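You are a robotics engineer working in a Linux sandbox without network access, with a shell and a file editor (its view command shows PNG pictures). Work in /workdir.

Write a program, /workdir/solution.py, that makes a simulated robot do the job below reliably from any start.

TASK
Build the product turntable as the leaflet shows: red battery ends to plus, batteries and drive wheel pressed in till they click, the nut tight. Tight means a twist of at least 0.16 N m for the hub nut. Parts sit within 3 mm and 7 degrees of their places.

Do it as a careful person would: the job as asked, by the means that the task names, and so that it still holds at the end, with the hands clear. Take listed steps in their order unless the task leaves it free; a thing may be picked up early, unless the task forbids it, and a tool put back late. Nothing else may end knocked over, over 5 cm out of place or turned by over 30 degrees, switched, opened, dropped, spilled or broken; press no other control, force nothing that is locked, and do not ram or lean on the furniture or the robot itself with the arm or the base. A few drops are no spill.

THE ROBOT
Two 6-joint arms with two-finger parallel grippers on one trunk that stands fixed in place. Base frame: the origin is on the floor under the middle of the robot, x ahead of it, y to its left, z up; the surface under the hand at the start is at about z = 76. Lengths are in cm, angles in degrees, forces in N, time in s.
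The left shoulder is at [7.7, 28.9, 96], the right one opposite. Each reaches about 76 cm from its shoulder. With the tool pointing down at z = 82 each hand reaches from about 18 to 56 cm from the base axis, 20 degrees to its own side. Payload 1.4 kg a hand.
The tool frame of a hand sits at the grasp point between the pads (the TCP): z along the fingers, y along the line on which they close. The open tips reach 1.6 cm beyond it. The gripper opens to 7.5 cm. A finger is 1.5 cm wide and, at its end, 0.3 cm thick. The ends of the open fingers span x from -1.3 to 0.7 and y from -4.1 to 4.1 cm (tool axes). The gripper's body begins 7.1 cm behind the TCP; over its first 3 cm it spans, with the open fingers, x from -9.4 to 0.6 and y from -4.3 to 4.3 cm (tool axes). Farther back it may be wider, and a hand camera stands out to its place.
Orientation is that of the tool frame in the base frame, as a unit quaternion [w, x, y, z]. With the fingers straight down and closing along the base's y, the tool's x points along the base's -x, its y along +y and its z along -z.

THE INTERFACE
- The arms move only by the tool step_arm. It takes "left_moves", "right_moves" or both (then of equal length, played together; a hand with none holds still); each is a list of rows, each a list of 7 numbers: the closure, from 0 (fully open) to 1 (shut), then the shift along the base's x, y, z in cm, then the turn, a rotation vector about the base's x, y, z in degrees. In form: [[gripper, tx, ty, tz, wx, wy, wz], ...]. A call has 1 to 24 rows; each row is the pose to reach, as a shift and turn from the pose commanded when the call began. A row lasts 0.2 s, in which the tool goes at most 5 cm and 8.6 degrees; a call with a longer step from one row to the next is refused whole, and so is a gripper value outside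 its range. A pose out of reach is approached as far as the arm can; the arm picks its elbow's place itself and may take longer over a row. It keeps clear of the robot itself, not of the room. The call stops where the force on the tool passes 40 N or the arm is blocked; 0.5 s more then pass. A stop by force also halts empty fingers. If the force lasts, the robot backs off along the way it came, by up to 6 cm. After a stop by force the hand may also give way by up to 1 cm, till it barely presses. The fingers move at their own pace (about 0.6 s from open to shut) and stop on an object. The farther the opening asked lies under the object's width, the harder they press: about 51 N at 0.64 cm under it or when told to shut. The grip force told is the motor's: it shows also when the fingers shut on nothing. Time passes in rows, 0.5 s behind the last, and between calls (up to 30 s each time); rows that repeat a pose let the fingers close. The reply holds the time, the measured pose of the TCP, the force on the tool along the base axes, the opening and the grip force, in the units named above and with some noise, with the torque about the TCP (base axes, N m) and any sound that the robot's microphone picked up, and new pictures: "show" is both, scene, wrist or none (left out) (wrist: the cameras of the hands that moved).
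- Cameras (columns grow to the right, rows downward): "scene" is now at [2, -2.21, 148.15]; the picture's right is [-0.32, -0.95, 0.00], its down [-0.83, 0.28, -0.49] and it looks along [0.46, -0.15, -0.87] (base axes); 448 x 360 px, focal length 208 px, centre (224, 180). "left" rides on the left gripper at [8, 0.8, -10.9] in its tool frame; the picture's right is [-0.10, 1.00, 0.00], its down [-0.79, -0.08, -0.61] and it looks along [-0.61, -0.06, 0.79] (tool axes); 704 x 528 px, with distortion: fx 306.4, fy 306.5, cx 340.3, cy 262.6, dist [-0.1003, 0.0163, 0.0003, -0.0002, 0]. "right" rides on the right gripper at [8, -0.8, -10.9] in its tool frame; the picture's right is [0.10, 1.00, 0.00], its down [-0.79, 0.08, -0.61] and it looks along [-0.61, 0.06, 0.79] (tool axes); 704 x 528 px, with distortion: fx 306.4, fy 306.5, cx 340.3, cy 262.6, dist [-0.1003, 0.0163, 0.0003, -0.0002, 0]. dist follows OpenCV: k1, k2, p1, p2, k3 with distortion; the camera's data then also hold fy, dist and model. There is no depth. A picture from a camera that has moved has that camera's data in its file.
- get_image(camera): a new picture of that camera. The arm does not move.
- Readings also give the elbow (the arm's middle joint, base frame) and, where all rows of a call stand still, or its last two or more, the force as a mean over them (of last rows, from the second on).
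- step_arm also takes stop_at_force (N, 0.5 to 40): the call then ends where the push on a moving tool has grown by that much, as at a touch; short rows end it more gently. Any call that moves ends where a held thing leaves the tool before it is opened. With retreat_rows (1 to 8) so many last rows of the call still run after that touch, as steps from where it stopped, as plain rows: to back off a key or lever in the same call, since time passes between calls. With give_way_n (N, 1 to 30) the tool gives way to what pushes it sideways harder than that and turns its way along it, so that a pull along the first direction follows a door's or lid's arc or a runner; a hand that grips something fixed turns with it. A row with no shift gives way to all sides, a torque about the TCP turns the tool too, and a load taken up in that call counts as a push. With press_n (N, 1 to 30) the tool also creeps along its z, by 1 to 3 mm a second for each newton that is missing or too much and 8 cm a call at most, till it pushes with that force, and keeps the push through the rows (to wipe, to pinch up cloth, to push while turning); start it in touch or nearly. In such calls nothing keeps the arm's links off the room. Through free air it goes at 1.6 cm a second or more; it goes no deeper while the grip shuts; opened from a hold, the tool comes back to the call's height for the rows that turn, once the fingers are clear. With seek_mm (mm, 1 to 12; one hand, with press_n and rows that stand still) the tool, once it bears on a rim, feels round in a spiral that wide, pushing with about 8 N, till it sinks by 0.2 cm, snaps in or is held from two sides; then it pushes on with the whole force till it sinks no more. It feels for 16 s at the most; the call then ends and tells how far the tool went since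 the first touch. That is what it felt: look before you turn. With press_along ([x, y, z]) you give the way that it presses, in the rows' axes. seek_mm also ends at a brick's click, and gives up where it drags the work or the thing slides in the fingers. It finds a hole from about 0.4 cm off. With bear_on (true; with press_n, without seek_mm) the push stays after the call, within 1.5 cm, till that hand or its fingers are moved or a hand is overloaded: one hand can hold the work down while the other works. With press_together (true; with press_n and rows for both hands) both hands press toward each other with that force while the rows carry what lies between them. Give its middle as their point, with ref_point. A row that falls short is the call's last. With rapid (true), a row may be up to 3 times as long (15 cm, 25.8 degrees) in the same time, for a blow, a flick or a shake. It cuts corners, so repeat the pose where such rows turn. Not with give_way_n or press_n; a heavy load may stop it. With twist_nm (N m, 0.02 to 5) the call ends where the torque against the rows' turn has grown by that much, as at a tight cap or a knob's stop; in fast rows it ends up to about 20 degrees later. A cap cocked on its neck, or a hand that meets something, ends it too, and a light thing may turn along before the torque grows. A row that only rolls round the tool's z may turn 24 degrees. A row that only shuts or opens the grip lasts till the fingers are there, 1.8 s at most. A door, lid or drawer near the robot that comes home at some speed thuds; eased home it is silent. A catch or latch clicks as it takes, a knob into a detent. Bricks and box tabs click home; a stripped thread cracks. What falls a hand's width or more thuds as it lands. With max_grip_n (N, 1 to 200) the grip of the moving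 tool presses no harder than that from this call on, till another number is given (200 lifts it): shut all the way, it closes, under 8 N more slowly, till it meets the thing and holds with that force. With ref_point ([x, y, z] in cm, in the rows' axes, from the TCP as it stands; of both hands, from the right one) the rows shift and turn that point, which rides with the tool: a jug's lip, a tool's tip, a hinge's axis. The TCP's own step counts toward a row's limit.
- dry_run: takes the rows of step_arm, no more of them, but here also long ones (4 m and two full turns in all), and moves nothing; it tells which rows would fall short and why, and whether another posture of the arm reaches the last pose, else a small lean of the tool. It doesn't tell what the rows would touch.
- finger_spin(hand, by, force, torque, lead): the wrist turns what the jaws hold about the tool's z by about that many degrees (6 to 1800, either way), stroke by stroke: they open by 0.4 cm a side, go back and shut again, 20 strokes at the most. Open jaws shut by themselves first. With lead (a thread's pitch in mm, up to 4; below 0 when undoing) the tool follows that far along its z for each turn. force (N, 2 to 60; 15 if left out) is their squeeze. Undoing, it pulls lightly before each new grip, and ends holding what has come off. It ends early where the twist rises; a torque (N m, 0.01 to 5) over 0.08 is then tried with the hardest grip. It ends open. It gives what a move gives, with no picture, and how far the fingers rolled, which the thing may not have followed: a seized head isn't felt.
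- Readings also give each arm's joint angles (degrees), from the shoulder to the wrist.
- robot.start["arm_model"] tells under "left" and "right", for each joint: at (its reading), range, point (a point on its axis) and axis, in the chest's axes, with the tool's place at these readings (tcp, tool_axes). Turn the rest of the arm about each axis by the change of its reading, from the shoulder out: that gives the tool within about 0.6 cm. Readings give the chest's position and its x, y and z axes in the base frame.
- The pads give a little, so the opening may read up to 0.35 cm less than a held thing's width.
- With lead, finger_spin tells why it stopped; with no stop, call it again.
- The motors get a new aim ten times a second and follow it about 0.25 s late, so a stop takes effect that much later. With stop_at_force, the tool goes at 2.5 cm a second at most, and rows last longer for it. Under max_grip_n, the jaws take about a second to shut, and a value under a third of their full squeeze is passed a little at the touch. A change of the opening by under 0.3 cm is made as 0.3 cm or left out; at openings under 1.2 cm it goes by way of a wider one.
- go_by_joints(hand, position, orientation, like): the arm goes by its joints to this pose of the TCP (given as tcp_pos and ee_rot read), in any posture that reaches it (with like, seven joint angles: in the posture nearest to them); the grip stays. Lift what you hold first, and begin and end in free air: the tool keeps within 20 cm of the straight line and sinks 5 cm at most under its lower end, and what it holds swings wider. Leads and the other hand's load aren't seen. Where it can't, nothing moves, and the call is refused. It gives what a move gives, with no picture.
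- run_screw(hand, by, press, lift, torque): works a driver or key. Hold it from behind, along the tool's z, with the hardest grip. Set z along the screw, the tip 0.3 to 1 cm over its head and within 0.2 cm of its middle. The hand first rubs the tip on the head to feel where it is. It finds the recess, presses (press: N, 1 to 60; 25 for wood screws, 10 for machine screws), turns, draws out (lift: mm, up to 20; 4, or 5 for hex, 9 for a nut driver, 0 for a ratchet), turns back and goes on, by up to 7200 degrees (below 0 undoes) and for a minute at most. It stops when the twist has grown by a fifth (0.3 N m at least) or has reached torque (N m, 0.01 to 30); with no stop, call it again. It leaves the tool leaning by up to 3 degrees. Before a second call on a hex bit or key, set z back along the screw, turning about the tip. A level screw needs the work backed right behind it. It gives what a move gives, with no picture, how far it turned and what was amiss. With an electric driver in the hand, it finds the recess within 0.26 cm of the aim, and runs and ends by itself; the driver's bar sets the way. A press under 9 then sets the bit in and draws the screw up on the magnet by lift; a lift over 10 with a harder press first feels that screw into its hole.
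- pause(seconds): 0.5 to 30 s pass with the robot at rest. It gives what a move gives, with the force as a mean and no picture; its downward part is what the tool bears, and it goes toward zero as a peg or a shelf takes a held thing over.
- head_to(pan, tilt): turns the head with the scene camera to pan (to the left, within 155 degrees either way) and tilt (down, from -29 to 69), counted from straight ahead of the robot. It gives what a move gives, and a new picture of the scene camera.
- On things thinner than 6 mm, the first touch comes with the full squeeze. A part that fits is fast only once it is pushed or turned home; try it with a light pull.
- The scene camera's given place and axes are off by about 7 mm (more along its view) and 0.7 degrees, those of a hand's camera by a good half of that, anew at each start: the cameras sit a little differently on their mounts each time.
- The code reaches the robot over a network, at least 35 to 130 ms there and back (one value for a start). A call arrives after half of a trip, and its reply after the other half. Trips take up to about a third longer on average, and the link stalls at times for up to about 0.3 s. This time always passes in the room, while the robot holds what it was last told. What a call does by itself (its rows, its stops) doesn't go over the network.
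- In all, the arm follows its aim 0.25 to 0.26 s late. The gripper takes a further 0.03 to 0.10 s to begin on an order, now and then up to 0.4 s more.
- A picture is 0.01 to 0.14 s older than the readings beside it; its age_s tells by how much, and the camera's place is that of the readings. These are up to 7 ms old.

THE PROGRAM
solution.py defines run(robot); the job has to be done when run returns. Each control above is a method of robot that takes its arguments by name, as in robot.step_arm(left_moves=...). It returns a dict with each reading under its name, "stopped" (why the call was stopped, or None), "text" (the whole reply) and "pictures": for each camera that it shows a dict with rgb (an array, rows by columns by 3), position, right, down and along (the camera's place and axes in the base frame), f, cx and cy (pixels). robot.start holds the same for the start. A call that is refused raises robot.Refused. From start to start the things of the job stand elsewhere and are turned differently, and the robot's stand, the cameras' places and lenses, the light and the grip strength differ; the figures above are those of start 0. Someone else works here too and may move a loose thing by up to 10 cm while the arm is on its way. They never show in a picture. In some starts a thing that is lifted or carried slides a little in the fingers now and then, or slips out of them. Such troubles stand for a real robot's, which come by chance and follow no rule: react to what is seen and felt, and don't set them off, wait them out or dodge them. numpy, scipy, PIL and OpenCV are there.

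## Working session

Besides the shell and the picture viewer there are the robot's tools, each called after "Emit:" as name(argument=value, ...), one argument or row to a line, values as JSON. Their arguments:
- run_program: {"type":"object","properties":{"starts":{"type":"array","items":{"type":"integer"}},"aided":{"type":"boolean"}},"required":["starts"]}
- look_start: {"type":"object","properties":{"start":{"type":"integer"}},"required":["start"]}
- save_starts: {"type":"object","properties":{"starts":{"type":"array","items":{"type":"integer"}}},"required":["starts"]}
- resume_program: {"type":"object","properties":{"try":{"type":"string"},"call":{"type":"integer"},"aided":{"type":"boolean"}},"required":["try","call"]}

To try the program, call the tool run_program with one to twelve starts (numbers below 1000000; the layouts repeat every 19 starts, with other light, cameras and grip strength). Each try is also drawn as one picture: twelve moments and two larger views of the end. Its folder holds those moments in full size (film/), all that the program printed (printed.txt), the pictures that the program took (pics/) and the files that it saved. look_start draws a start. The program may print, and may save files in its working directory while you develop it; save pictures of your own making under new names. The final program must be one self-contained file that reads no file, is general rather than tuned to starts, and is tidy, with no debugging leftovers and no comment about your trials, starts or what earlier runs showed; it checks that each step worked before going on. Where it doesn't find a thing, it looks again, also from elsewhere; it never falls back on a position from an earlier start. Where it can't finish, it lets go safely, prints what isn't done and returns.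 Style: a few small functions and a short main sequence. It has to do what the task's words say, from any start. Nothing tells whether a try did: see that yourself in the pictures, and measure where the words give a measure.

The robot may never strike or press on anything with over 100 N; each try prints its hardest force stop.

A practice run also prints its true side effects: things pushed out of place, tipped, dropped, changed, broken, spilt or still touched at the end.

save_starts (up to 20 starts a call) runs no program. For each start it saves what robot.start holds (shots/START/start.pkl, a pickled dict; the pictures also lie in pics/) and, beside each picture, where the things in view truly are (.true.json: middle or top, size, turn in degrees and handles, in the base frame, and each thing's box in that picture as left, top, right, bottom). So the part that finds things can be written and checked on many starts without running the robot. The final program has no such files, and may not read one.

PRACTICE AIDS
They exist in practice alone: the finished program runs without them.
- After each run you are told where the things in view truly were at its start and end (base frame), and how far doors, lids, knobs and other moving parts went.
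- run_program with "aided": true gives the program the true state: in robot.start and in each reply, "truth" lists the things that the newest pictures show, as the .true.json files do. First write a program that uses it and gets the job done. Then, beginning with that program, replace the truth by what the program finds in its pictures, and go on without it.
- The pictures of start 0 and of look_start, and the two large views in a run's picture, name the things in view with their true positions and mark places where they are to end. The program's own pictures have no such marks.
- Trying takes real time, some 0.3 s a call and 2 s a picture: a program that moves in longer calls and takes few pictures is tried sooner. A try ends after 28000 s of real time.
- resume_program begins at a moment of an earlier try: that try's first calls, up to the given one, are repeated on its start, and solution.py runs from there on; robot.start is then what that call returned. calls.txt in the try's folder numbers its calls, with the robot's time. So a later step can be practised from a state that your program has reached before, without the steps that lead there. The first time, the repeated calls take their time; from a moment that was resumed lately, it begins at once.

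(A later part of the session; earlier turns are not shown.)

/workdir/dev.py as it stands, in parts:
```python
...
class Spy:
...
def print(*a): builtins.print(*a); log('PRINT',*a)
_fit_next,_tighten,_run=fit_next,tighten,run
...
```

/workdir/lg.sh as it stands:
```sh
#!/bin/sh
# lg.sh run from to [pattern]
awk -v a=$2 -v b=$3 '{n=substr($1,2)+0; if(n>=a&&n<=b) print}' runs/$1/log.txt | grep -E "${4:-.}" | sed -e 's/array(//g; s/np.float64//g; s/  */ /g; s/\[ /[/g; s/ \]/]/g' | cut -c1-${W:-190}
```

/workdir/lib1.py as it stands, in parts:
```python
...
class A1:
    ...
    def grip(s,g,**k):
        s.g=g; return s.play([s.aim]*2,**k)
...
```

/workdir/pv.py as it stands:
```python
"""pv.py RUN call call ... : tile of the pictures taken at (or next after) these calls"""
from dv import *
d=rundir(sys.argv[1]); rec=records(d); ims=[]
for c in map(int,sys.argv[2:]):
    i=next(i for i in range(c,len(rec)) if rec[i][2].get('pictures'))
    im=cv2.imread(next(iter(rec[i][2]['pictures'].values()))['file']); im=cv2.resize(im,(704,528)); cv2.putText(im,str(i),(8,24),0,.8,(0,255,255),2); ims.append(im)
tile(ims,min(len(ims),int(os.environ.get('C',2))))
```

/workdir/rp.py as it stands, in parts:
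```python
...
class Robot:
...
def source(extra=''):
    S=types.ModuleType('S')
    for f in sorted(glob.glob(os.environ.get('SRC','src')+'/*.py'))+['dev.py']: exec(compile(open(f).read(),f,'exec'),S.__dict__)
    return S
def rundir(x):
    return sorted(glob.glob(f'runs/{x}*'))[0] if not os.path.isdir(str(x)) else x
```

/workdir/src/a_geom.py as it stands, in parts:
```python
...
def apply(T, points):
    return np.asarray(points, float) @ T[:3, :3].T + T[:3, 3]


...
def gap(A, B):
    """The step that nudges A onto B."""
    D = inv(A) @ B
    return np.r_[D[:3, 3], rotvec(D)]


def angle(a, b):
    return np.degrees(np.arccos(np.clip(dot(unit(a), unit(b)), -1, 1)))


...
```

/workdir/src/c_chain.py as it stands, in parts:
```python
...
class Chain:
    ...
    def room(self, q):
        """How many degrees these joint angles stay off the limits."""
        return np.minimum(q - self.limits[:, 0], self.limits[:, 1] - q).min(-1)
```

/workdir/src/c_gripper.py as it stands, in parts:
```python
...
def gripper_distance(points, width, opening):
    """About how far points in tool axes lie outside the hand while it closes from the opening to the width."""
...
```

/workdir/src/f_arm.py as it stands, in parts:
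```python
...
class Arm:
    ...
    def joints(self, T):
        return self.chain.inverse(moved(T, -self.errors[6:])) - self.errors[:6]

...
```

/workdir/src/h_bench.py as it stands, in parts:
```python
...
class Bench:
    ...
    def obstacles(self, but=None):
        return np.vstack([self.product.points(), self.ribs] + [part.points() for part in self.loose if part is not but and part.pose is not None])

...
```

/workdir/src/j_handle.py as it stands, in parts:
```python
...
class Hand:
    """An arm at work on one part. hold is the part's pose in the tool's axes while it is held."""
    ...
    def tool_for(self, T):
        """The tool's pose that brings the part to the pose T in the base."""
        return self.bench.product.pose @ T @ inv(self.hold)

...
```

View /workdir/v/a.png

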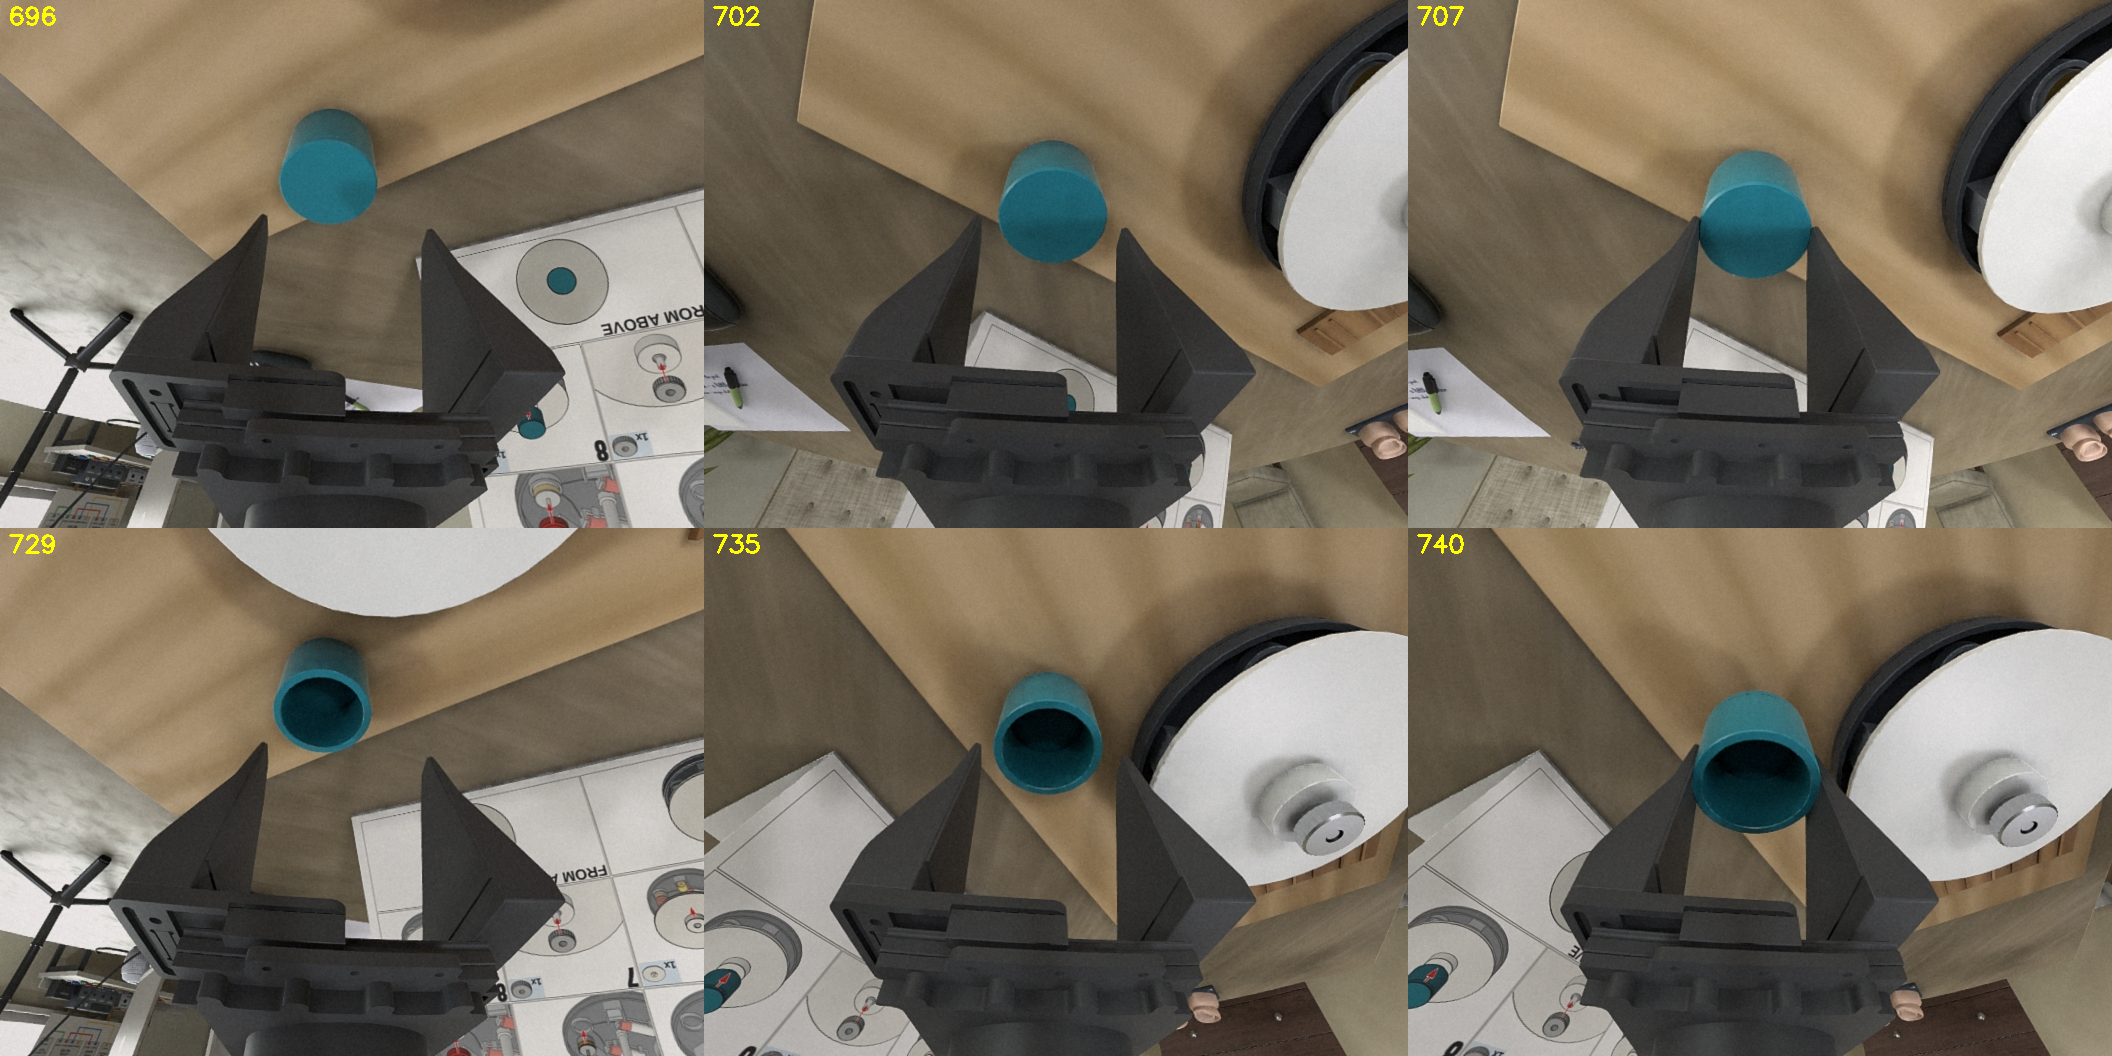

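```bash
cd /workdir && W=200 ./lg.sh 037_start105 28 290 | grep -v -E 'settled|inspect' | head -150
```

```text
[28] calibrated right [-1.62 0.61 -1.24 -1.8 -4.12 1.49 0.02 -0.13 -0.03] [0.32 0.07 0.29 0.17 0.56 0.04]
[28] found platter 2.18 [48.06 -23.24 78.32] [-0.07 -0.08 0.99]
[28] found plinth 3.98 [68.14 -9.18 79.13] [0.03 -0.01 1.]
[28] found drive wheel 3.87 [52.3 26.52 77.57] [-0.03 -0.03 1.]
[28] found battery 3.68 [39.99 2.67 77.35] [0.95 0.27 0.17]
[28] found battery 3.44 [68.5 4.49 77.4] [0.85 0.53 -0.01]
[28] found roller 3.74 [52.9 13.77 77.74] [-0.03 0.01 1.]
[28] found roller 3.45 [57.16 25.05 77.92] [-0.71 0.7 -0.01]
[28] found roller 3.15 [69.44 18.73 77.84] [0.08 1. 0.01]
[28] found motor 2.49 [47.8 31.42 77.13] [-0.06 1. -0.02]
[28] found hub nut 2.95 [39.61 9.85 77.13] [-0.11 0.04 0.99]
[28] STATE 0 call 28 cpu 70 wall 261
[33] fused [39.99 2.49 77.54] [0.92 0.32 0.25] 0.83 [([38.5, 2.2, 77.3], 19.0, 15)]
[33] plan battery to 0 left grip 21 take 0.8 end 7.3 total 8.1 direct 8.1 [56.14 4.68 78.75] [0.06 -1. 0.]
[36] see_part 0.93 [0.12 -0.09 -0.28] 1.0
[39] see_part 0.92 [0.06 0.07 -0.] 1.2
[42] at part [-0.1 -0.02 -0.09 0.18 -0.29 0.26] [-2.7 4.3 0.1]
[43] width 1.27 1.4
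[45] hold 0.74 [0.01 0. 0.03 -0.07 -0.8 0.] [0.04 0. 1.63]
[48] hold 0.76 [0.03 0.02 0.04 -0.08 1.17 -0.] [0.08 0.02 1.61]
[48] base 0.96 [0. 0.27 0.08 0.8 -0.73 0.23]
[48] PRINT Trying again: the battery is held askew.
[51] sink 1.0 [-0.14 0.16 0.76] [-2.1 1. 0.3]
[52] sink 0.5 [-0.03 -0.08 0.5] [0. 1.3 1.7]
[53] sink 0.0 [-0.09 0.1 -0.15] [0.2 -0.6 0.5]
[54] sink -0.5 [-0.1 0.12 -0.35] [-1.2 0.5 3.3]
[55] sink -1.0 [-0.18 0.04 -0.39] [-1.4 -0.2 4.]
[56] sink -1.5 [-0.09 0.13 -0.44] [-2.6 0.2 6.9]
[62] base 0.86 [-0.01 -0.14 -0.09 -1.03 0.47 -0.04]
[66] fused [39.73 2.6 77.41] [0.92 0.31 0.22] 0.82 [([38.2, 2.3, 77.2], 19.0, 13)]
[66] plan battery to 0 left grip 21 take 2.2 end 7.7 total 9.9 direct 9.9 [56.28 4.7 78.72] [0.07 -1. 0.]
[69] see_part 0.94 [0.07 -0.02 -0.26] 1.1
[72] see_part 0.92 [0.11 0.09 0.08] 1.1
[75] at part [-0.08 -0.11 0.07 0.22 -0.08 0.13] [-2.1 0.4 0.8]
[76] width 1.3 1.4
[78] hold 0.85 [-0.01 0. 0.03 0.01 0.35 -0.] [0. 0. 1.48]
[81] hold 0.79 [0.02 0.02 0.03 -0.1 0.99 -0.] [0.03 0.03 1.46]
[81] base 0.97 [0.01 0.13 0.06 0.96 -0.43 0.14]
[81] PRINT Trying again: the battery is held askew.
[84] sink 1.0 [-0.28 0.18 0.67] [-2.5 3.7 1.2]
[85] sink 0.5 [0.03 -0.17 0.46] [-0.4 0.4 0.1]
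[86] sink 0.0 [-0.02 -0.02 -0.05] [1.1 -2.1 1.1]
[87] sink -0.5 [-0.04 0.01 -0.25] [-0.7 0.5 3.6]
[88] sink -1.0 [-0.06 -0.01 -0.26] [-2.2 2. 4.6]
[89] sink -1.5 [-0.02 0.02 -0.29] [-3.9 2.9 7.]
[95] base 0.87 [0. -0.11 -0.01 -0.88 0.29 -0.14]
[99] fused [39.57 2.61 77.38] [0.92 0.32 0.24] 0.85 [([38.0, 2.3, 77.2], 19.0, 13)]
[99] plan battery to 0 left grip 21 take 2.5 end 7.6 total 10.1 direct 10.1 [56.29 4.7 78.78] [0.07 -1. 0.01]
[102] see_part 0.94 [0.02 -0.07 -0.21] 1.0
[105] see_part 0.93 [0.09 0.18 0.01] 0.6
[110] at part [-0.08 0.03 0.05 -0.02 -0.06 0.02] [-2.2 1.9 -1.]
[111] width 1.3 1.4
[113] hold 0.84 [0.01 0. 0.01 0.03 -0.04 -0.] [-0.01 0. 1.47]
[116] hold 0.79 [0.03 0.02 0.03 -0.1 0.81 -0.] [0.03 0.03 1.45]
[116] base 0.96 [-0.01 0.12 0.01 0.95 -0.34 0.11]
[116] PRINT Trying again: the battery is held askew.
[119] sink 1.0 [-0.25 0.22 0.68] [-2.5 1.9 1.1]
[120] sink 0.5 [-0.04 -0.09 0.45] [0.3 -2.3 0.3]
[121] sink 0.0 [-0.15 0.08 -0.22] [-0.2 1.2 1.4]
[122] sink -0.5 [-0.13 0.04 -0.28] [-4.4 4.8 3.7]
[123] sink -1.0 [-0.11 0.02 -0.26] [-0.5 -0.7 4.4]
[124] sink -1.5 [-0.07 0.06 -0.29] [-1. -1.2 8.]
[130] base 0.86 [-0.01 -0.12 -0.03 -0.94 0.47 -0.05]
[134] fused [39.37 2.71 77.33] [0.92 0.33 0.2] 0.82 [([37.8, 2.4, 77.2], 19.0, 12)]
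[134] plan battery to 0 left grip 26 take 3.3 end 11.9 total 15.2 direct 15.2 [56.28 4.72 78.76] [0.07 -1. 0.]
[137] see_part 0.99 [0.08 -0.18 -0.24] 1.3
[139] see_part 0.99 [0.18 0.12 0.04] 1.8
[142] at part [-0.1 0.06 0.09 -0.2 0.03 0.] [0.3 -1.7 -1.5]
[143] width 1.3 1.4
[145] hold 0.8 [-0.01 0.01 -0.04 -0.07 0.76 -0.] [-0.53 0.01 1.37]
[148] hold 0.78 [0.02 0.01 -0. -0.06 0.16 -0.] [-0.52 0.02 1.35]
[148] base 0.97 [0.15 0.2 0.11 0.91 -0.41 0.1]
[151] hold 0.95 [0.05 -0. -0. -0.08 -0.81 -0.] [-0.52 0.02 1.31]
[151] base 0.92 [-0.05 -0.16 -0.09 -0. 0.12 -0.23]
[151] miss [-0.2 0.09 -0.05] [0.37 0.93 0.39] [([-1.3, 2.9, 3.8]), 6)]
[155] sink 1.25 [-0.21 0.11 0.95] [3.5 -1.2 -0.3]
[156] sink 0.75 [-0.24 0.01 0.8] [-4.5 1.7 1.4]
[157] sink 0.25 [0.02 -0.05 0.5] [-4.3 0.9 1.6]
[158] sink -0.25 [-0.01 0.01 0.42] [-4.8 2.6 3.6]
[159] sink -0.75 [-0.03 -0.04 0.38] [-4.6 1.7 5.3]
[160] hold 0.84 [0.05 0. 0.01 -0.05 -0.31 0.] [-0.52 0.02 1.31]
[160] base 0.9 [0.12 -0.06 0.01 0.04 -0. -0.11]
[160] peck 0 battery aim [0.01 0.] at [-0.07 0.04 0.37] chance 0.96 err [0.05 -0.01 0.1] ray [-0.27 0.04 -0.96] [([-1.12, 2.68, 2.4]), 5)]
[161] press 8 [3. -1.2 11.2] [0.43 0.15 -0.09] [-0.15 0.15 -0.01 -0.06 -0.23 -0.1] 
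[162] press 12 [-2.9 1. 15.2] [0.46 0.01 -0.04] [-0.2 0.33 0.1 -0.6 -0.67 -0.19] 
[163] press 16 [1.2 -0.1 18.9] [0.56 0.1 -0.04] [-0.34 0.31 0.14 -0.89 -0.85 -0.4] 
[164] press 20 [2.1 -0.9 23.3] [0.85 0.26 -0.09] [-0.47 0.61 0.34 -1.35 -1.19 -0.48] 
[168] hold 0.9 [0.07 0.01 0.03 -0.04 0.25 -0.] [-0.5 0.03 1.3]
[168] base 0.92 [-0.08 -0.17 0.11 0.22 -0.04 1.42]
[168] miss [0.13 0.3 -0.36] [0.36 0. -1.13] [([-1.04, 3. , 3.8]), 5)]
[173] sink 1.57 [-0.09 0.03 1.65] [0.5 1.3 1.]
[174] sink 1.07 [-0.17 0.1 0.87] [0.1 0.3 1.5]
[175] sink 0.57 [-0.04 0.02 0.43] [1.2 0.1 0.]
[176] sink 0.07 [-0.05 0.11 0.25] [-3.2 1.8 2.8]
[177] sink -0.43 [-0.06 0.05 0.15] [-1.5 1.5 5.4]
[178] sink -0.93 [-0.06 0.05 0.13] [-3.7 1.9 5.3]
[179] hold 0.81 [0.03 -0. 0.01 -0. 0. -0.] [-0.53 0.02 1.33]
[179] base 0.9 [0. -0.08 -0.16 -0.24 0.13 0.08]
[179] peck 1 battery aim [-0.01 0.] at [-0.06 0.01 0.3] chance 0.82 err [0.08 -0.02 0.23] ray [-0.27 0.05 -0.96] [([-1.27, 2.72, 2.4]), 4)]
[180] press 8 [3.2 -0.4 11.2] [0.56 0.21 -0.04] [-0.18 0.07 -0.15 -0.04 -0.42 -0.09] 
[181] press 12 [1.8 -0.5 15.7] [0.49 0.09 -0.1] [-0.27 0.2 -0.06 -0.18 -0.6 -0.2] 
[182] press 16 [-1.8 0.6 18.7] [0.64 0.12 0.01] [-0.37 0.26 0. -0.49 -0.78 -0.25] 
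[183] press 20 [3.5 -1.1 23.1] [0.89 0.35 -0.1] [-0.57 0.46 0.17 -0.97 -1.21 -0.67] 
[187] hold 0.93 [0.07 -0. 0.01 -0.02 -0.06 0.] [-0.51 0.01 1.3]
[187] base 0.92 [-0.09 -0.05 0.18 0.28 -0.23 1.09]
[187] miss [0.02 -0.03 -0.66] [0.88 0.13 -0.83] [([-1.23, 2.64, 3.4]), 5)]
[191] hold 0.91 [0.06 0. 0.01 -0.05 -0.23 -0.] [-0.52 0.01 1.31]
[191] base 0.93 [-0.04 -0.03 -0.06 -0.03 0.1 0.07]
[191] miss [-0.04 -0.08 -0.15] [0.24 0.22 -0.07] [([-1.24, 2.54, 3.9]), 5)]
[192] sink 1.5 [-0.16 0.07 1.38] [-0.7 0.4 1.2]
[193] sink 1.0 [0.01 0.02 0.98] [-4.8 1.1 0.]
[194] sink 0.5 [-0.05 0.02 0.47] [-5. 0.6 0.6]
[195] sink -0.0 [-0.02 0.06 0.34] [1.5 0. 3.1]
[196] sink -0.5 [-0.01 0.04 0.31] [-5.9 2.4 2.8]
[197] hold 0.82 [0.05 0.01 0.01 -0.03 0.05 -0.] [-0.52 0.02 1.31]
[197] base 0.9 [-0.02 -0.02 -0.06 -0.26 0.16 0.01]
[197] peck 2 battery aim [-0.05 0.02] at [-0.07 0.03 0.38] chance 0.42 err [0.15 -0.02 0.49] ray [-0.27 0.05 -0.96] [([-1.23, 2.64, 2.4]), 4)]
[198] PRINT Trying again: the battery is held askew.
[201] sink 1.0 [-0.12 0.02 0.92] [-1.8 1.8 1.5]
[202] sink 0.5 [-0.11 -0.02 0.31] [-1.4 2. 1.2]
[203] sink 0.0 [-0.08 -0.05 -0.18] [-0.9 0.2 1.5]
[204] sink -0.5 [-0.08 -0.05 -0.23] [-2.6 1.9 3.1]
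[205] sink -1.0 [0.1 -0.02 -0.28] [-3.1 0.1 5.9]
[206] sink -1.5 [0.1 -0.02 -0.31] [-2.7 -0.7 6.7]
[212] base 0.86 [-0.22 0.06 -0.04 -1.01 0.12 0.18]
[216] fused [39.27 2.83 77.46] [0.94 0.3 0.15] 0.79 [([37.7, 2.5, 77.2], 19.0, 12)]
[216] plan battery to 0 left grip 103 take 4.0 end 17.3 total 21.3 direct 21.3 [55.9 5.04 78.73] [0.11 -0.99 0.01]
[218] see_part 0.96 [0.07 -0.06 -0.31] 1.8
[220] see_part 0.96 [-0.06 -0.15 -0.03] 1.5
[225] at part [0.13 0.03 -0.23 -0. 0.31 0.21] [-0.2 1.8 3.1]
[226] width 0.0 5.1
[226] PRINT Trying again: the battery isn't held as it should be.
[232] base 0.86 [-0.11 0.13 0.06 0.27 0.14 0.09]
[236] fused [38.81 2.18 77.38] [0.98 -0.06 0.19] 0.86 [([37.3, 1.9, 77.1], -3.0, 14)]
[236] plan battery to 0 left grip 105 take 3.5 end 14.5 total 17.9 direct 17.9 [56.01 5.16 78.81] [0.12 -0.99 0.]
[238] see_part 0.97 [-0.13 -0.2 -0.22] 0.5
[240] see_part 0.98 [0.04 -0. 0.04] 0.8
[245] at part [0.07 -0.01 -0.23 -0.01 0.14 0.01] [1.1 0. 4.6]
[246] width 0.0 5.1
[246] PRINT Trying again: the battery isn't held as it should be.
[252] base 0.88 [0.02 -0.01 -0. 0.06 -0. -0.04]
[256] fused [37.22 2.39 77.] [0.9 -0.44 0.] 0.85 [([35.7, 2.1, 76.7], -26.0, 23)]
[256] plan battery to 0 left grip 47 take 4.2 end 17.2 total 21.4 direct 21.4 [55.99 5.13 78.81] [0.12 -0.99 0.]
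[258] see_part 0.87 [0.04 -0.13 -0.19] 1.7
[261] see_part 0.86 [0.12 0.07 0.03] 0.2
[265] at part [0.08 0.03 0.02 -0.05 0.4 0.2] [-0.4 0.4 -1.9]
[266] width 1.27 1.4
[268] hold 0.64 [0.03 0.02 0.05 0.34 -0.34 0.] [-0.17 0.02 1.98]
[270] hold 0.71 [0.02 -0.01 0.01 0.28 -0.25 0.] [-0.17 0.01 2.]
[270] base 0.86 [0.05 -0.39 -0.23 -0.23 0.24 -0.17]
```

```bash
cd /workdir && cat rp.py; cat src/c_gripper.py src/c_chain.py; cat t30.py
```

```text
"""Replay of a recorded run: from rp import *; S,robot=load('runs/010_start0')"""
import os,pickle,glob,sys,cv2,numpy as np,types
os.environ['REPLAY']='1'
class Refused(Exception): pass
class End(BaseException): pass
def records(d):
    out=[]
    with open(d+'/calls.pkl','rb') as f:
        while True:
            try: out.append(pickle.load(f))
            except EOFError: break
    files={c:sorted(glob.glob(f'{d}/pics/*_{c}.png'),key=lambda p:int(os.path.basename(p).split('_')[0])) for c in('scene','left','right')}
    for k,a,o in out[::-1]:
        for c,p in (o.get('pictures') or {}).items(): p['file']=files[c].pop() if files[c] else None
    return out
def with_rgb(o):
    o=dict(o)
    if o.get('pictures'): o['pictures']={c:dict(p,rgb=cv2.imread(p['file'])[...,::-1].copy()) for c,p in o['pictures'].items()}
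    return o
class Robot:
    Refused=Refused
    def __init__(s,d,stop=10**9): s.rec=records(d); s.start=with_rgb(s.rec[0][2]); s.i=0; s.stop=stop; s.warned=False
    def __getattr__(s,k):
        def f(**a):
            s.i+=1
            if s.i>=len(s.rec) or s.i>s.stop: raise End()
            n,b,o=s.rec[s.i]
            if n!=k: print('replay: call',s.i,'was',n,'now',k); raise End()
            if not s.warned and any(key.endswith('moves') and (np.shape(a[key])!=np.shape(b.get(key)) or abs(np.array(a[key])-b[key]).max()>.05) for key in a):
                print('replay: diverges at',s.i); s.warned=True
            if 'refused' in o: raise Refused(o['refused'])
            return with_rgb(o)
        return f
def module(path='solution.py'):
    S=types.ModuleType('S'); exec(compile(open(path).read(),path,'exec'),S.__dict__); return S
def source(extra=''):
    S=types.ModuleType('S')
    for f in sorted(glob.glob(os.environ.get('SRC','src')+'/*.py'))+['dev.py']: exec(compile(open(f).read(),f,'exec'),S.__dict__)
    return S
def rundir(x):
    return sorted(glob.glob(f'runs/{x}*'))[0] if not os.path.isdir(str(x)) else x


# ---------------------------------------------------------------- the gripper

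DOWN = np.diag([-1.0, 1.0, -1.0])
TIP, TIP_HALF, OPEN = 1.85, 0.76, 7.5
# A finger's outline as its camera sees it, in tool axes, with y counted from the finger's inner face.
FINGER_OUTSIDE = np.array([[0.68, 0.045, 1.6], [0.68, 0.26, 1.6], [0.72, 0.36, 0.9], [0.71, 0.52, 0], [0.7, 0.61, -0.5], [0.73, 0.73, -1.2],
                           [0.73, 1.16, -2.2], [0.73, 1.58, -3.2]])
FINGER_INSIDE = np.array([[-0.81, 0.045, 1.6], [-1.44, 0.045, 1], [-2.27, 0.065, 0], [-3.34, 0.145, -1.2], [-4.43, 0.215, -2.4]])
FINGER_ROOT = np.array([[-0.81, 0.2, 1.6], [0.73, 2.4, -5.4], [0.73, 0, -5.4], [-9, 0, -5.4], [-9, 2, -5.4]])
HAND_BLOCKS = np.array([[[-9.5, -4.8, -22], [1.5, 4.8, -5.6]], [[0, -2.2, -14], [10.2, 2.2, -10.7]]])


def closure_for(width):
    return float(np.clip(1 - width / OPEN, 0, 1))


def finger_points(points, width, side):
    return (points + Y * width / 2) * [1, side, 1]


def block_corners(block):
    return np.array(np.meshgrid(*block.T)).reshape(3, -1).T


def finger_edges(width):
    found = []
    for side in (1, -1):
        outside, inside = (finger_points(p, width, side) for p in (FINGER_OUTSIDE, FINGER_INSIDE))
        found.append(line_edge(*outside[:2], -Z, DARK, 0.05))
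        found += [line_edge(a, b, -side * Y, DARK) for a, b in zip(outside[1:], outside[2:])]
        found += [line_edge(a, b, side * Y, DARK) for a, b in zip(inside, inside[1:])]
    return np.vstack(found)


def finger_solids(width):
    return [box(*span, side * (width / 2 - 0.03), side * (width / 2 + 0.5), -3, tip) for side in (1, -1) for *span, tip in ((-0.85, 0.75, 1.65), (-2.4, -0.85, 0.8))]


def gripper_corners(width):
    finger = np.vstack([[[x, y, TIP] for x in (TIP_HALF, -TIP_HALF) for y in (0, 0.25)], FINGER_OUTSIDE[-1:], FINGER_ROOT[1:]])
    return np.vstack([finger_points(finger, width, side) for side in (1, -1)] + [block_corners(b) for b in HAND_BLOCKS])


def gripper_distance(points, width, opening):
    """About how far points in tool axes lie outside the hand while it closes from the opening to the width."""
    x, y, up = points[..., 0], abs(points[..., 1]), TIP - points[..., 2]
    outer = opening / 2 + np.interp(up, [0, 2.8, 7], [0.2, 0.66, 2.4])
    outside = np.stack([np.maximum(width / 2 - y, y - outer), np.maximum(x - TIP_HALF, -0.74 * (x + TIP_HALF + 0.92 * up)), np.maximum(-up, up - 9)])
    distance = norm(np.maximum(outside, 0), axis=0) + np.minimum(outside.max(0), 0)
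    for low, high in HAND_BLOCKS:
        distance = np.minimum(distance, np.maximum(low - points, points - high).max(-1) - 0.5)
    return distance


# ---------------------------------------------------------------- the arms

JOINTS = [0, 1, 3, 4, 5, 6]


class Chain:
    """Forward and inverse kinematics of one arm: a turn, three parallel pitches, a wrist yaw and a roll."""

    def __init__(self, start, side):
        model, chest = start["arm_model"][side], np.array(start["chest position"])
        self.rest, self.limits = np.array(model["at"])[JOINTS], np.array(model["range"])[JOINTS]
        self.points, self.axes = np.array(model["point"])[JOINTS] + chest, unit(np.array(model["axis"])[JOINTS])
        self.tool = pose(model["tcp"] + chest, Rotation.from_matrix(np.array(model["tool_axes"]).T).as_matrix())
        self.foot = self.points[0]
        wrist = self.points[5] + self.axes[5] * ((self.points[4] - self.points[5]) @ self.axes[5])
        self.wrist_in_tool = apply(inv(self.tool), wrist)
        self.axes_in_tool = self.axes @ self.tool[:3, :3]
        out = np.cross(self.axes[1], Z)
        self.bearing = np.arctan2(out[1], out[0])
        self.links = np.diff([0] + [p[2] + 1j * ((p - self.foot) @ out) for p in (*self.points[1:4], wrist)])
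        self.yaw_axis = self.axes[4, 2] + 1j * (self.axes[4] @ out)
        self.limits[2, 0] = max(self.limits[2, 0], self.rest[2] - np.degrees(np.angle(self.links[2] / self.links[1])) + 14)
        self.hand = np.sign(self.axes[4] @ np.cross(self.axes[1], self.axes[5]))

    def forward(self, q):
        T = np.eye(4)
        for point, axis, turn in zip(self.points, self.axes, q - self.rest):
            R = rot(axis * turn)
            T = T @ pose(point - R @ point, R)
        return T @ self.tool

    def inverse(self, T):
        """Joint angles for one tool pose or a stack of them; the elbow is stretched where a pose is out of reach."""
        R = T[..., :3, :3]
        wrist = R @ self.wrist_in_tool + T[..., :3, 3] - self.foot * [1, 1, 0]
        out, roll_axis, carried = unit(wrist * [1, 1, 0]), R @ self.axes_in_tool[5], R @ self.axes_in_tool[4]
        across = np.cross(Z, out)
        yaw_axis = self.hand * unit(np.cross(across, roll_axis))
        pitch = np.angle((yaw_axis[..., 2] + 1j * dot(yaw_axis, out)) / self.yaw_axis)
        shoulder, upper, fore, hand = self.links
        span = wrist[..., 2] + 1j * dot(wrist, out) - hand * np.exp(1j * pitch) - shoulder
        cosine = (abs(span) ** 2 - abs(upper) ** 2 - abs(fore) ** 2) / (2 * abs(upper * fore))
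        elbow = np.arccos(np.clip(cosine, -1, 1)) - np.angle(fore / upper)
        lift = np.angle(span / (upper + fore * np.exp(1j * elbow)))
        turn = np.angle((out[..., 0] + 1j * out[..., 1]) * np.exp(-1j * self.bearing)) * self.axes[0, 2]
        yaw = -self.hand * (np.arcsin(dot(roll_axis, across)) - np.arcsin(self.axes[5] @ self.axes[1]))
        roll = np.arctan2(dot(np.cross(yaw_axis, carried), roll_axis), dot(yaw_axis, carried))
        return (self.rest + np.degrees(np.stack([turn, lift, elbow, pitch - lift - elbow, yaw, roll], -1)) + 180) % 360 - 180

    def room(self, q):
        """How many degrees these joint angles stay off the limits."""
        return np.minimum(q - self.limits[:, 0], self.limits[:, 1] - q).min(-1)
# planner on the surveyed states of run 030
from dv import *
import time
S=source(); Z=S.Z
S.log=lambda *a: msgs.append(a)
for s in sys.argv[1:]:
    b=S.load_state(None,sorted(glob.glob(f'runs/03[2468]_start{s}/state_0.pkl'))[-1]); out=[]; t0=time.time()
    for seat in S.SEATS:
        for k in range(4):
            part=S.easiest_part(b,seat.kind,0); msgs=[]
            try: c=S.plan(b,part,seat,0)
            except S.Trouble as e: out.append(seat.kind.name[:3]+':FAIL'); b.loose.remove(part); break
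            m=msgs[-1]; w=m[7].split()
            if not c.to_seat or float(w[1])+float(w[3])>3: out.append(f"{seat.kind.name[:3]}{'' if c.to_seat else '>'}:{m[4][0]}{m[6]}({w[1]}+{w[3]})@{S.angle((c.start@c.grip.T)[:3,2],-Z):.0f}/{S.angle((c.end@c.grip.T)[:3,2],-Z):.0f}")
            if c.to_seat: b.loose.remove(part); b.product.fitted.append((part.shape,S.inv(b.product.pose)@c.end)); break
            a=c.end[:3,2]; a=Z if a[2]>.7 else S.unit(a*[1,1,0]); part.pose=S.along([*c.end[:2,3],76.8+part.shape.resting_height(a)],a)
        if seat.kind is S.NUTS:
            arm,st=S.longest_stroke(b); out.append(f'turn:{arm.side[0]}{len(st)*10-10}@{S.angle(st[0][:3,2],-Z):.0f}')
    print(s,int(s)%19,' '.join(out),'%.0fs'%(time.time()-t0),flush=True)
```

```bash
cd /workdir && cat > ch.py <<'E'
"""ch.py RUN stop : replay from state_0 and print check_hold's parts"""
from dv import *
import rp
os.environ['SRC']=os.environ.get('SRC','src')
S=source(); d=rundir(sys.argv[1]); stop=int(sys.argv[2])
robot=S.Spy(rp.Robot(d,stop))
def parts(arm,T,obs,width):
    q=arm.joints(T); room=np.minimum(q-arm.chain.limits[:,0],arm.chain.limits[:,1]-q)
    near=obs[S.norm(obs-T[:3,3],axis=1)<19]; loc=(near-T[:3,3])@T[:3,:3]; dd=S.gripper_distance(loc,width,width)
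    return 'lean %.0f'%S.angle(T[:3,2],-S.Z),'room',room.round(0),'clear %.2f'%dd.min(),loc[dd.argmin()],'in base',S.apply(S.inv(B[0].product.pose),near[dd.argmin()])
B=[]
old=S.Hand.check_hold
def check(self,T):
    B[:]=[self.bench]
    print(robot.n,'CHECK',parts(self.arm,self.tool_for(T),self.bench.obstacles(self.part),self.arm.width),'planned',parts(self.arm,self.carry.end@self.grip.T,self.bench.obstacles(self.part),self.arm.width),S.gap(S.inv(self.grip.T),self.hold))
    return old(self,T)
S.Hand.check_hold=check
S.log=lambda *a:None
try: S._run(robot)
except rp.End: pass
E
time python3 ch.py 037_start105 200
```

```text
48 CHECK ('lean 15', 'room', array([152.,  60.,  36.,  40.,  82.,   4.]), 'clear 0.04', array([-1.38,  0.91,  1.23]), 'in base', array([-2.69,  1.8 ,  1.96])) planned ('lean 14', 'room', array([151.,  60.,  35.,  39.,  82.,   4.]), 'clear 0.07', array([-1.56,  0.65,  1.08]), 'in base', array([-2.69,  1.8 ,  1.96])) [-0.07  0.02  0.18 -0.14  0.37 -0.  ]
Trying again: the battery is held askew.
81 CHECK ('lean 14', 'room', array([151.,  60.,  36.,  40.,  83.,   4.]), 'clear -0.02', array([-1.43,  0.91,  1.1 ]), 'in base', array([-2.69,  1.81,  1.96])) planned ('lean 14', 'room', array([151.,  59.,  35.,  39.,  82.,   4.]), 'clear 0.04', array([-1.54,  0.79,  1.06]), 'in base', array([-2.69,  1.81,  1.96])) [ 0.07  0.03  0.11 -0.09  1.33  0.  ]
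Trying again: the battery is held askew.
116 CHECK ('lean 15', 'room', array([151.,  60.,  36.,  40.,  83.,   4.]), 'clear -0.02', array([-1.44,  0.91,  1.08]), 'in base', array([-2.69,  1.8 ,  1.96])) planned ('lean 14', 'room', array([152.,  60.,  35.,  39.,  82.,   4.]), 'clear 0.08', array([-1.57,  0.81,  1.1 ]), 'in base', array([-2.69,  1.8 ,  1.96])) [ 0.08  0.03  0.1  -0.07  0.76  0.  ]
Trying again: the battery is held askew.
148 CHECK ('lean 20', 'room', array([155.,  51.,  20.,  28.,  69.,   6.]), 'clear -0.03', array([-3.7 ,  1.35, -1.4 ]), 'in base', array([-5.1 ,  1.37,  3.52])) planned ('lean 20', 'room', array([155.,  51.,  20.,  27.,  68.,   6.]), 'clear -0.13', array([-3.56,  1.2 , -1.39]), 'in base', array([-5.1 ,  1.37,  3.52])) [ 0.11  0.02  0.02 -0.12  0.92  0.  ]
166 CHECK ('lean 21', 'room', array([155.,  52.,  23.,  30.,  68.,   6.]), 'clear -0.11', array([-3.67,  1.34, -1.47]), 'in base', array([-5.1 ,  1.37,  3.52])) planned ('lean 20', 'room', array([155.,  51.,  20.,  27.,  68.,   6.]), 'clear -0.06', array([-3.51,  1.39, -1.29]), 'in base', array([-5.1 ,  1.37,  3.52])) [ 0.12  0.02 -0.   -0.25 -0.19  0.  ]
185 CHECK ('lean 20', 'room', array([155.,  54.,  26.,  32.,  69.,   4.]), 'clear -0.09', array([-3.68,  1.33, -1.45]), 'in base', array([-5.1 ,  1.37,  3.52])) planned ('lean 20', 'room', array([155.,  51.,  20.,  27.,  68.,   6.]), 'clear 0.17', array([ 0.88, -0.62,  1.96]), 'in base', array([0.29, 3.61, 1.96])) [ 0.12  0.02  0.01 -0.29  0.06  0.  ]
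198 CHECK ('lean 21', 'room', array([155.,  55.,  29.,  34.,  69.,   3.]), 'clear -0.11', array([-3.67,  1.32, -1.47]), 'in base', array([-5.1 ,  1.37,  3.52])) planned ('lean 20', 'room', array([155.,  51.,  20.,  27.,  68.,   6.]), 'clear 0.13', array([ 0.69, -0.52,  1.84]), 'in base', array([0.29, 3.61, 1.96])) [ 0.12  0.01  0.   -0.39 -0.18  0.  ]
Trying again: the battery is held askew.
real	1m43.389s
user	1m43.750s
sys	0m0.606s
```

```bash
cd /workdir && C=3 python3 pv.py 037_start105 151 160 179 197 284 351
```

```text
(no output)
```

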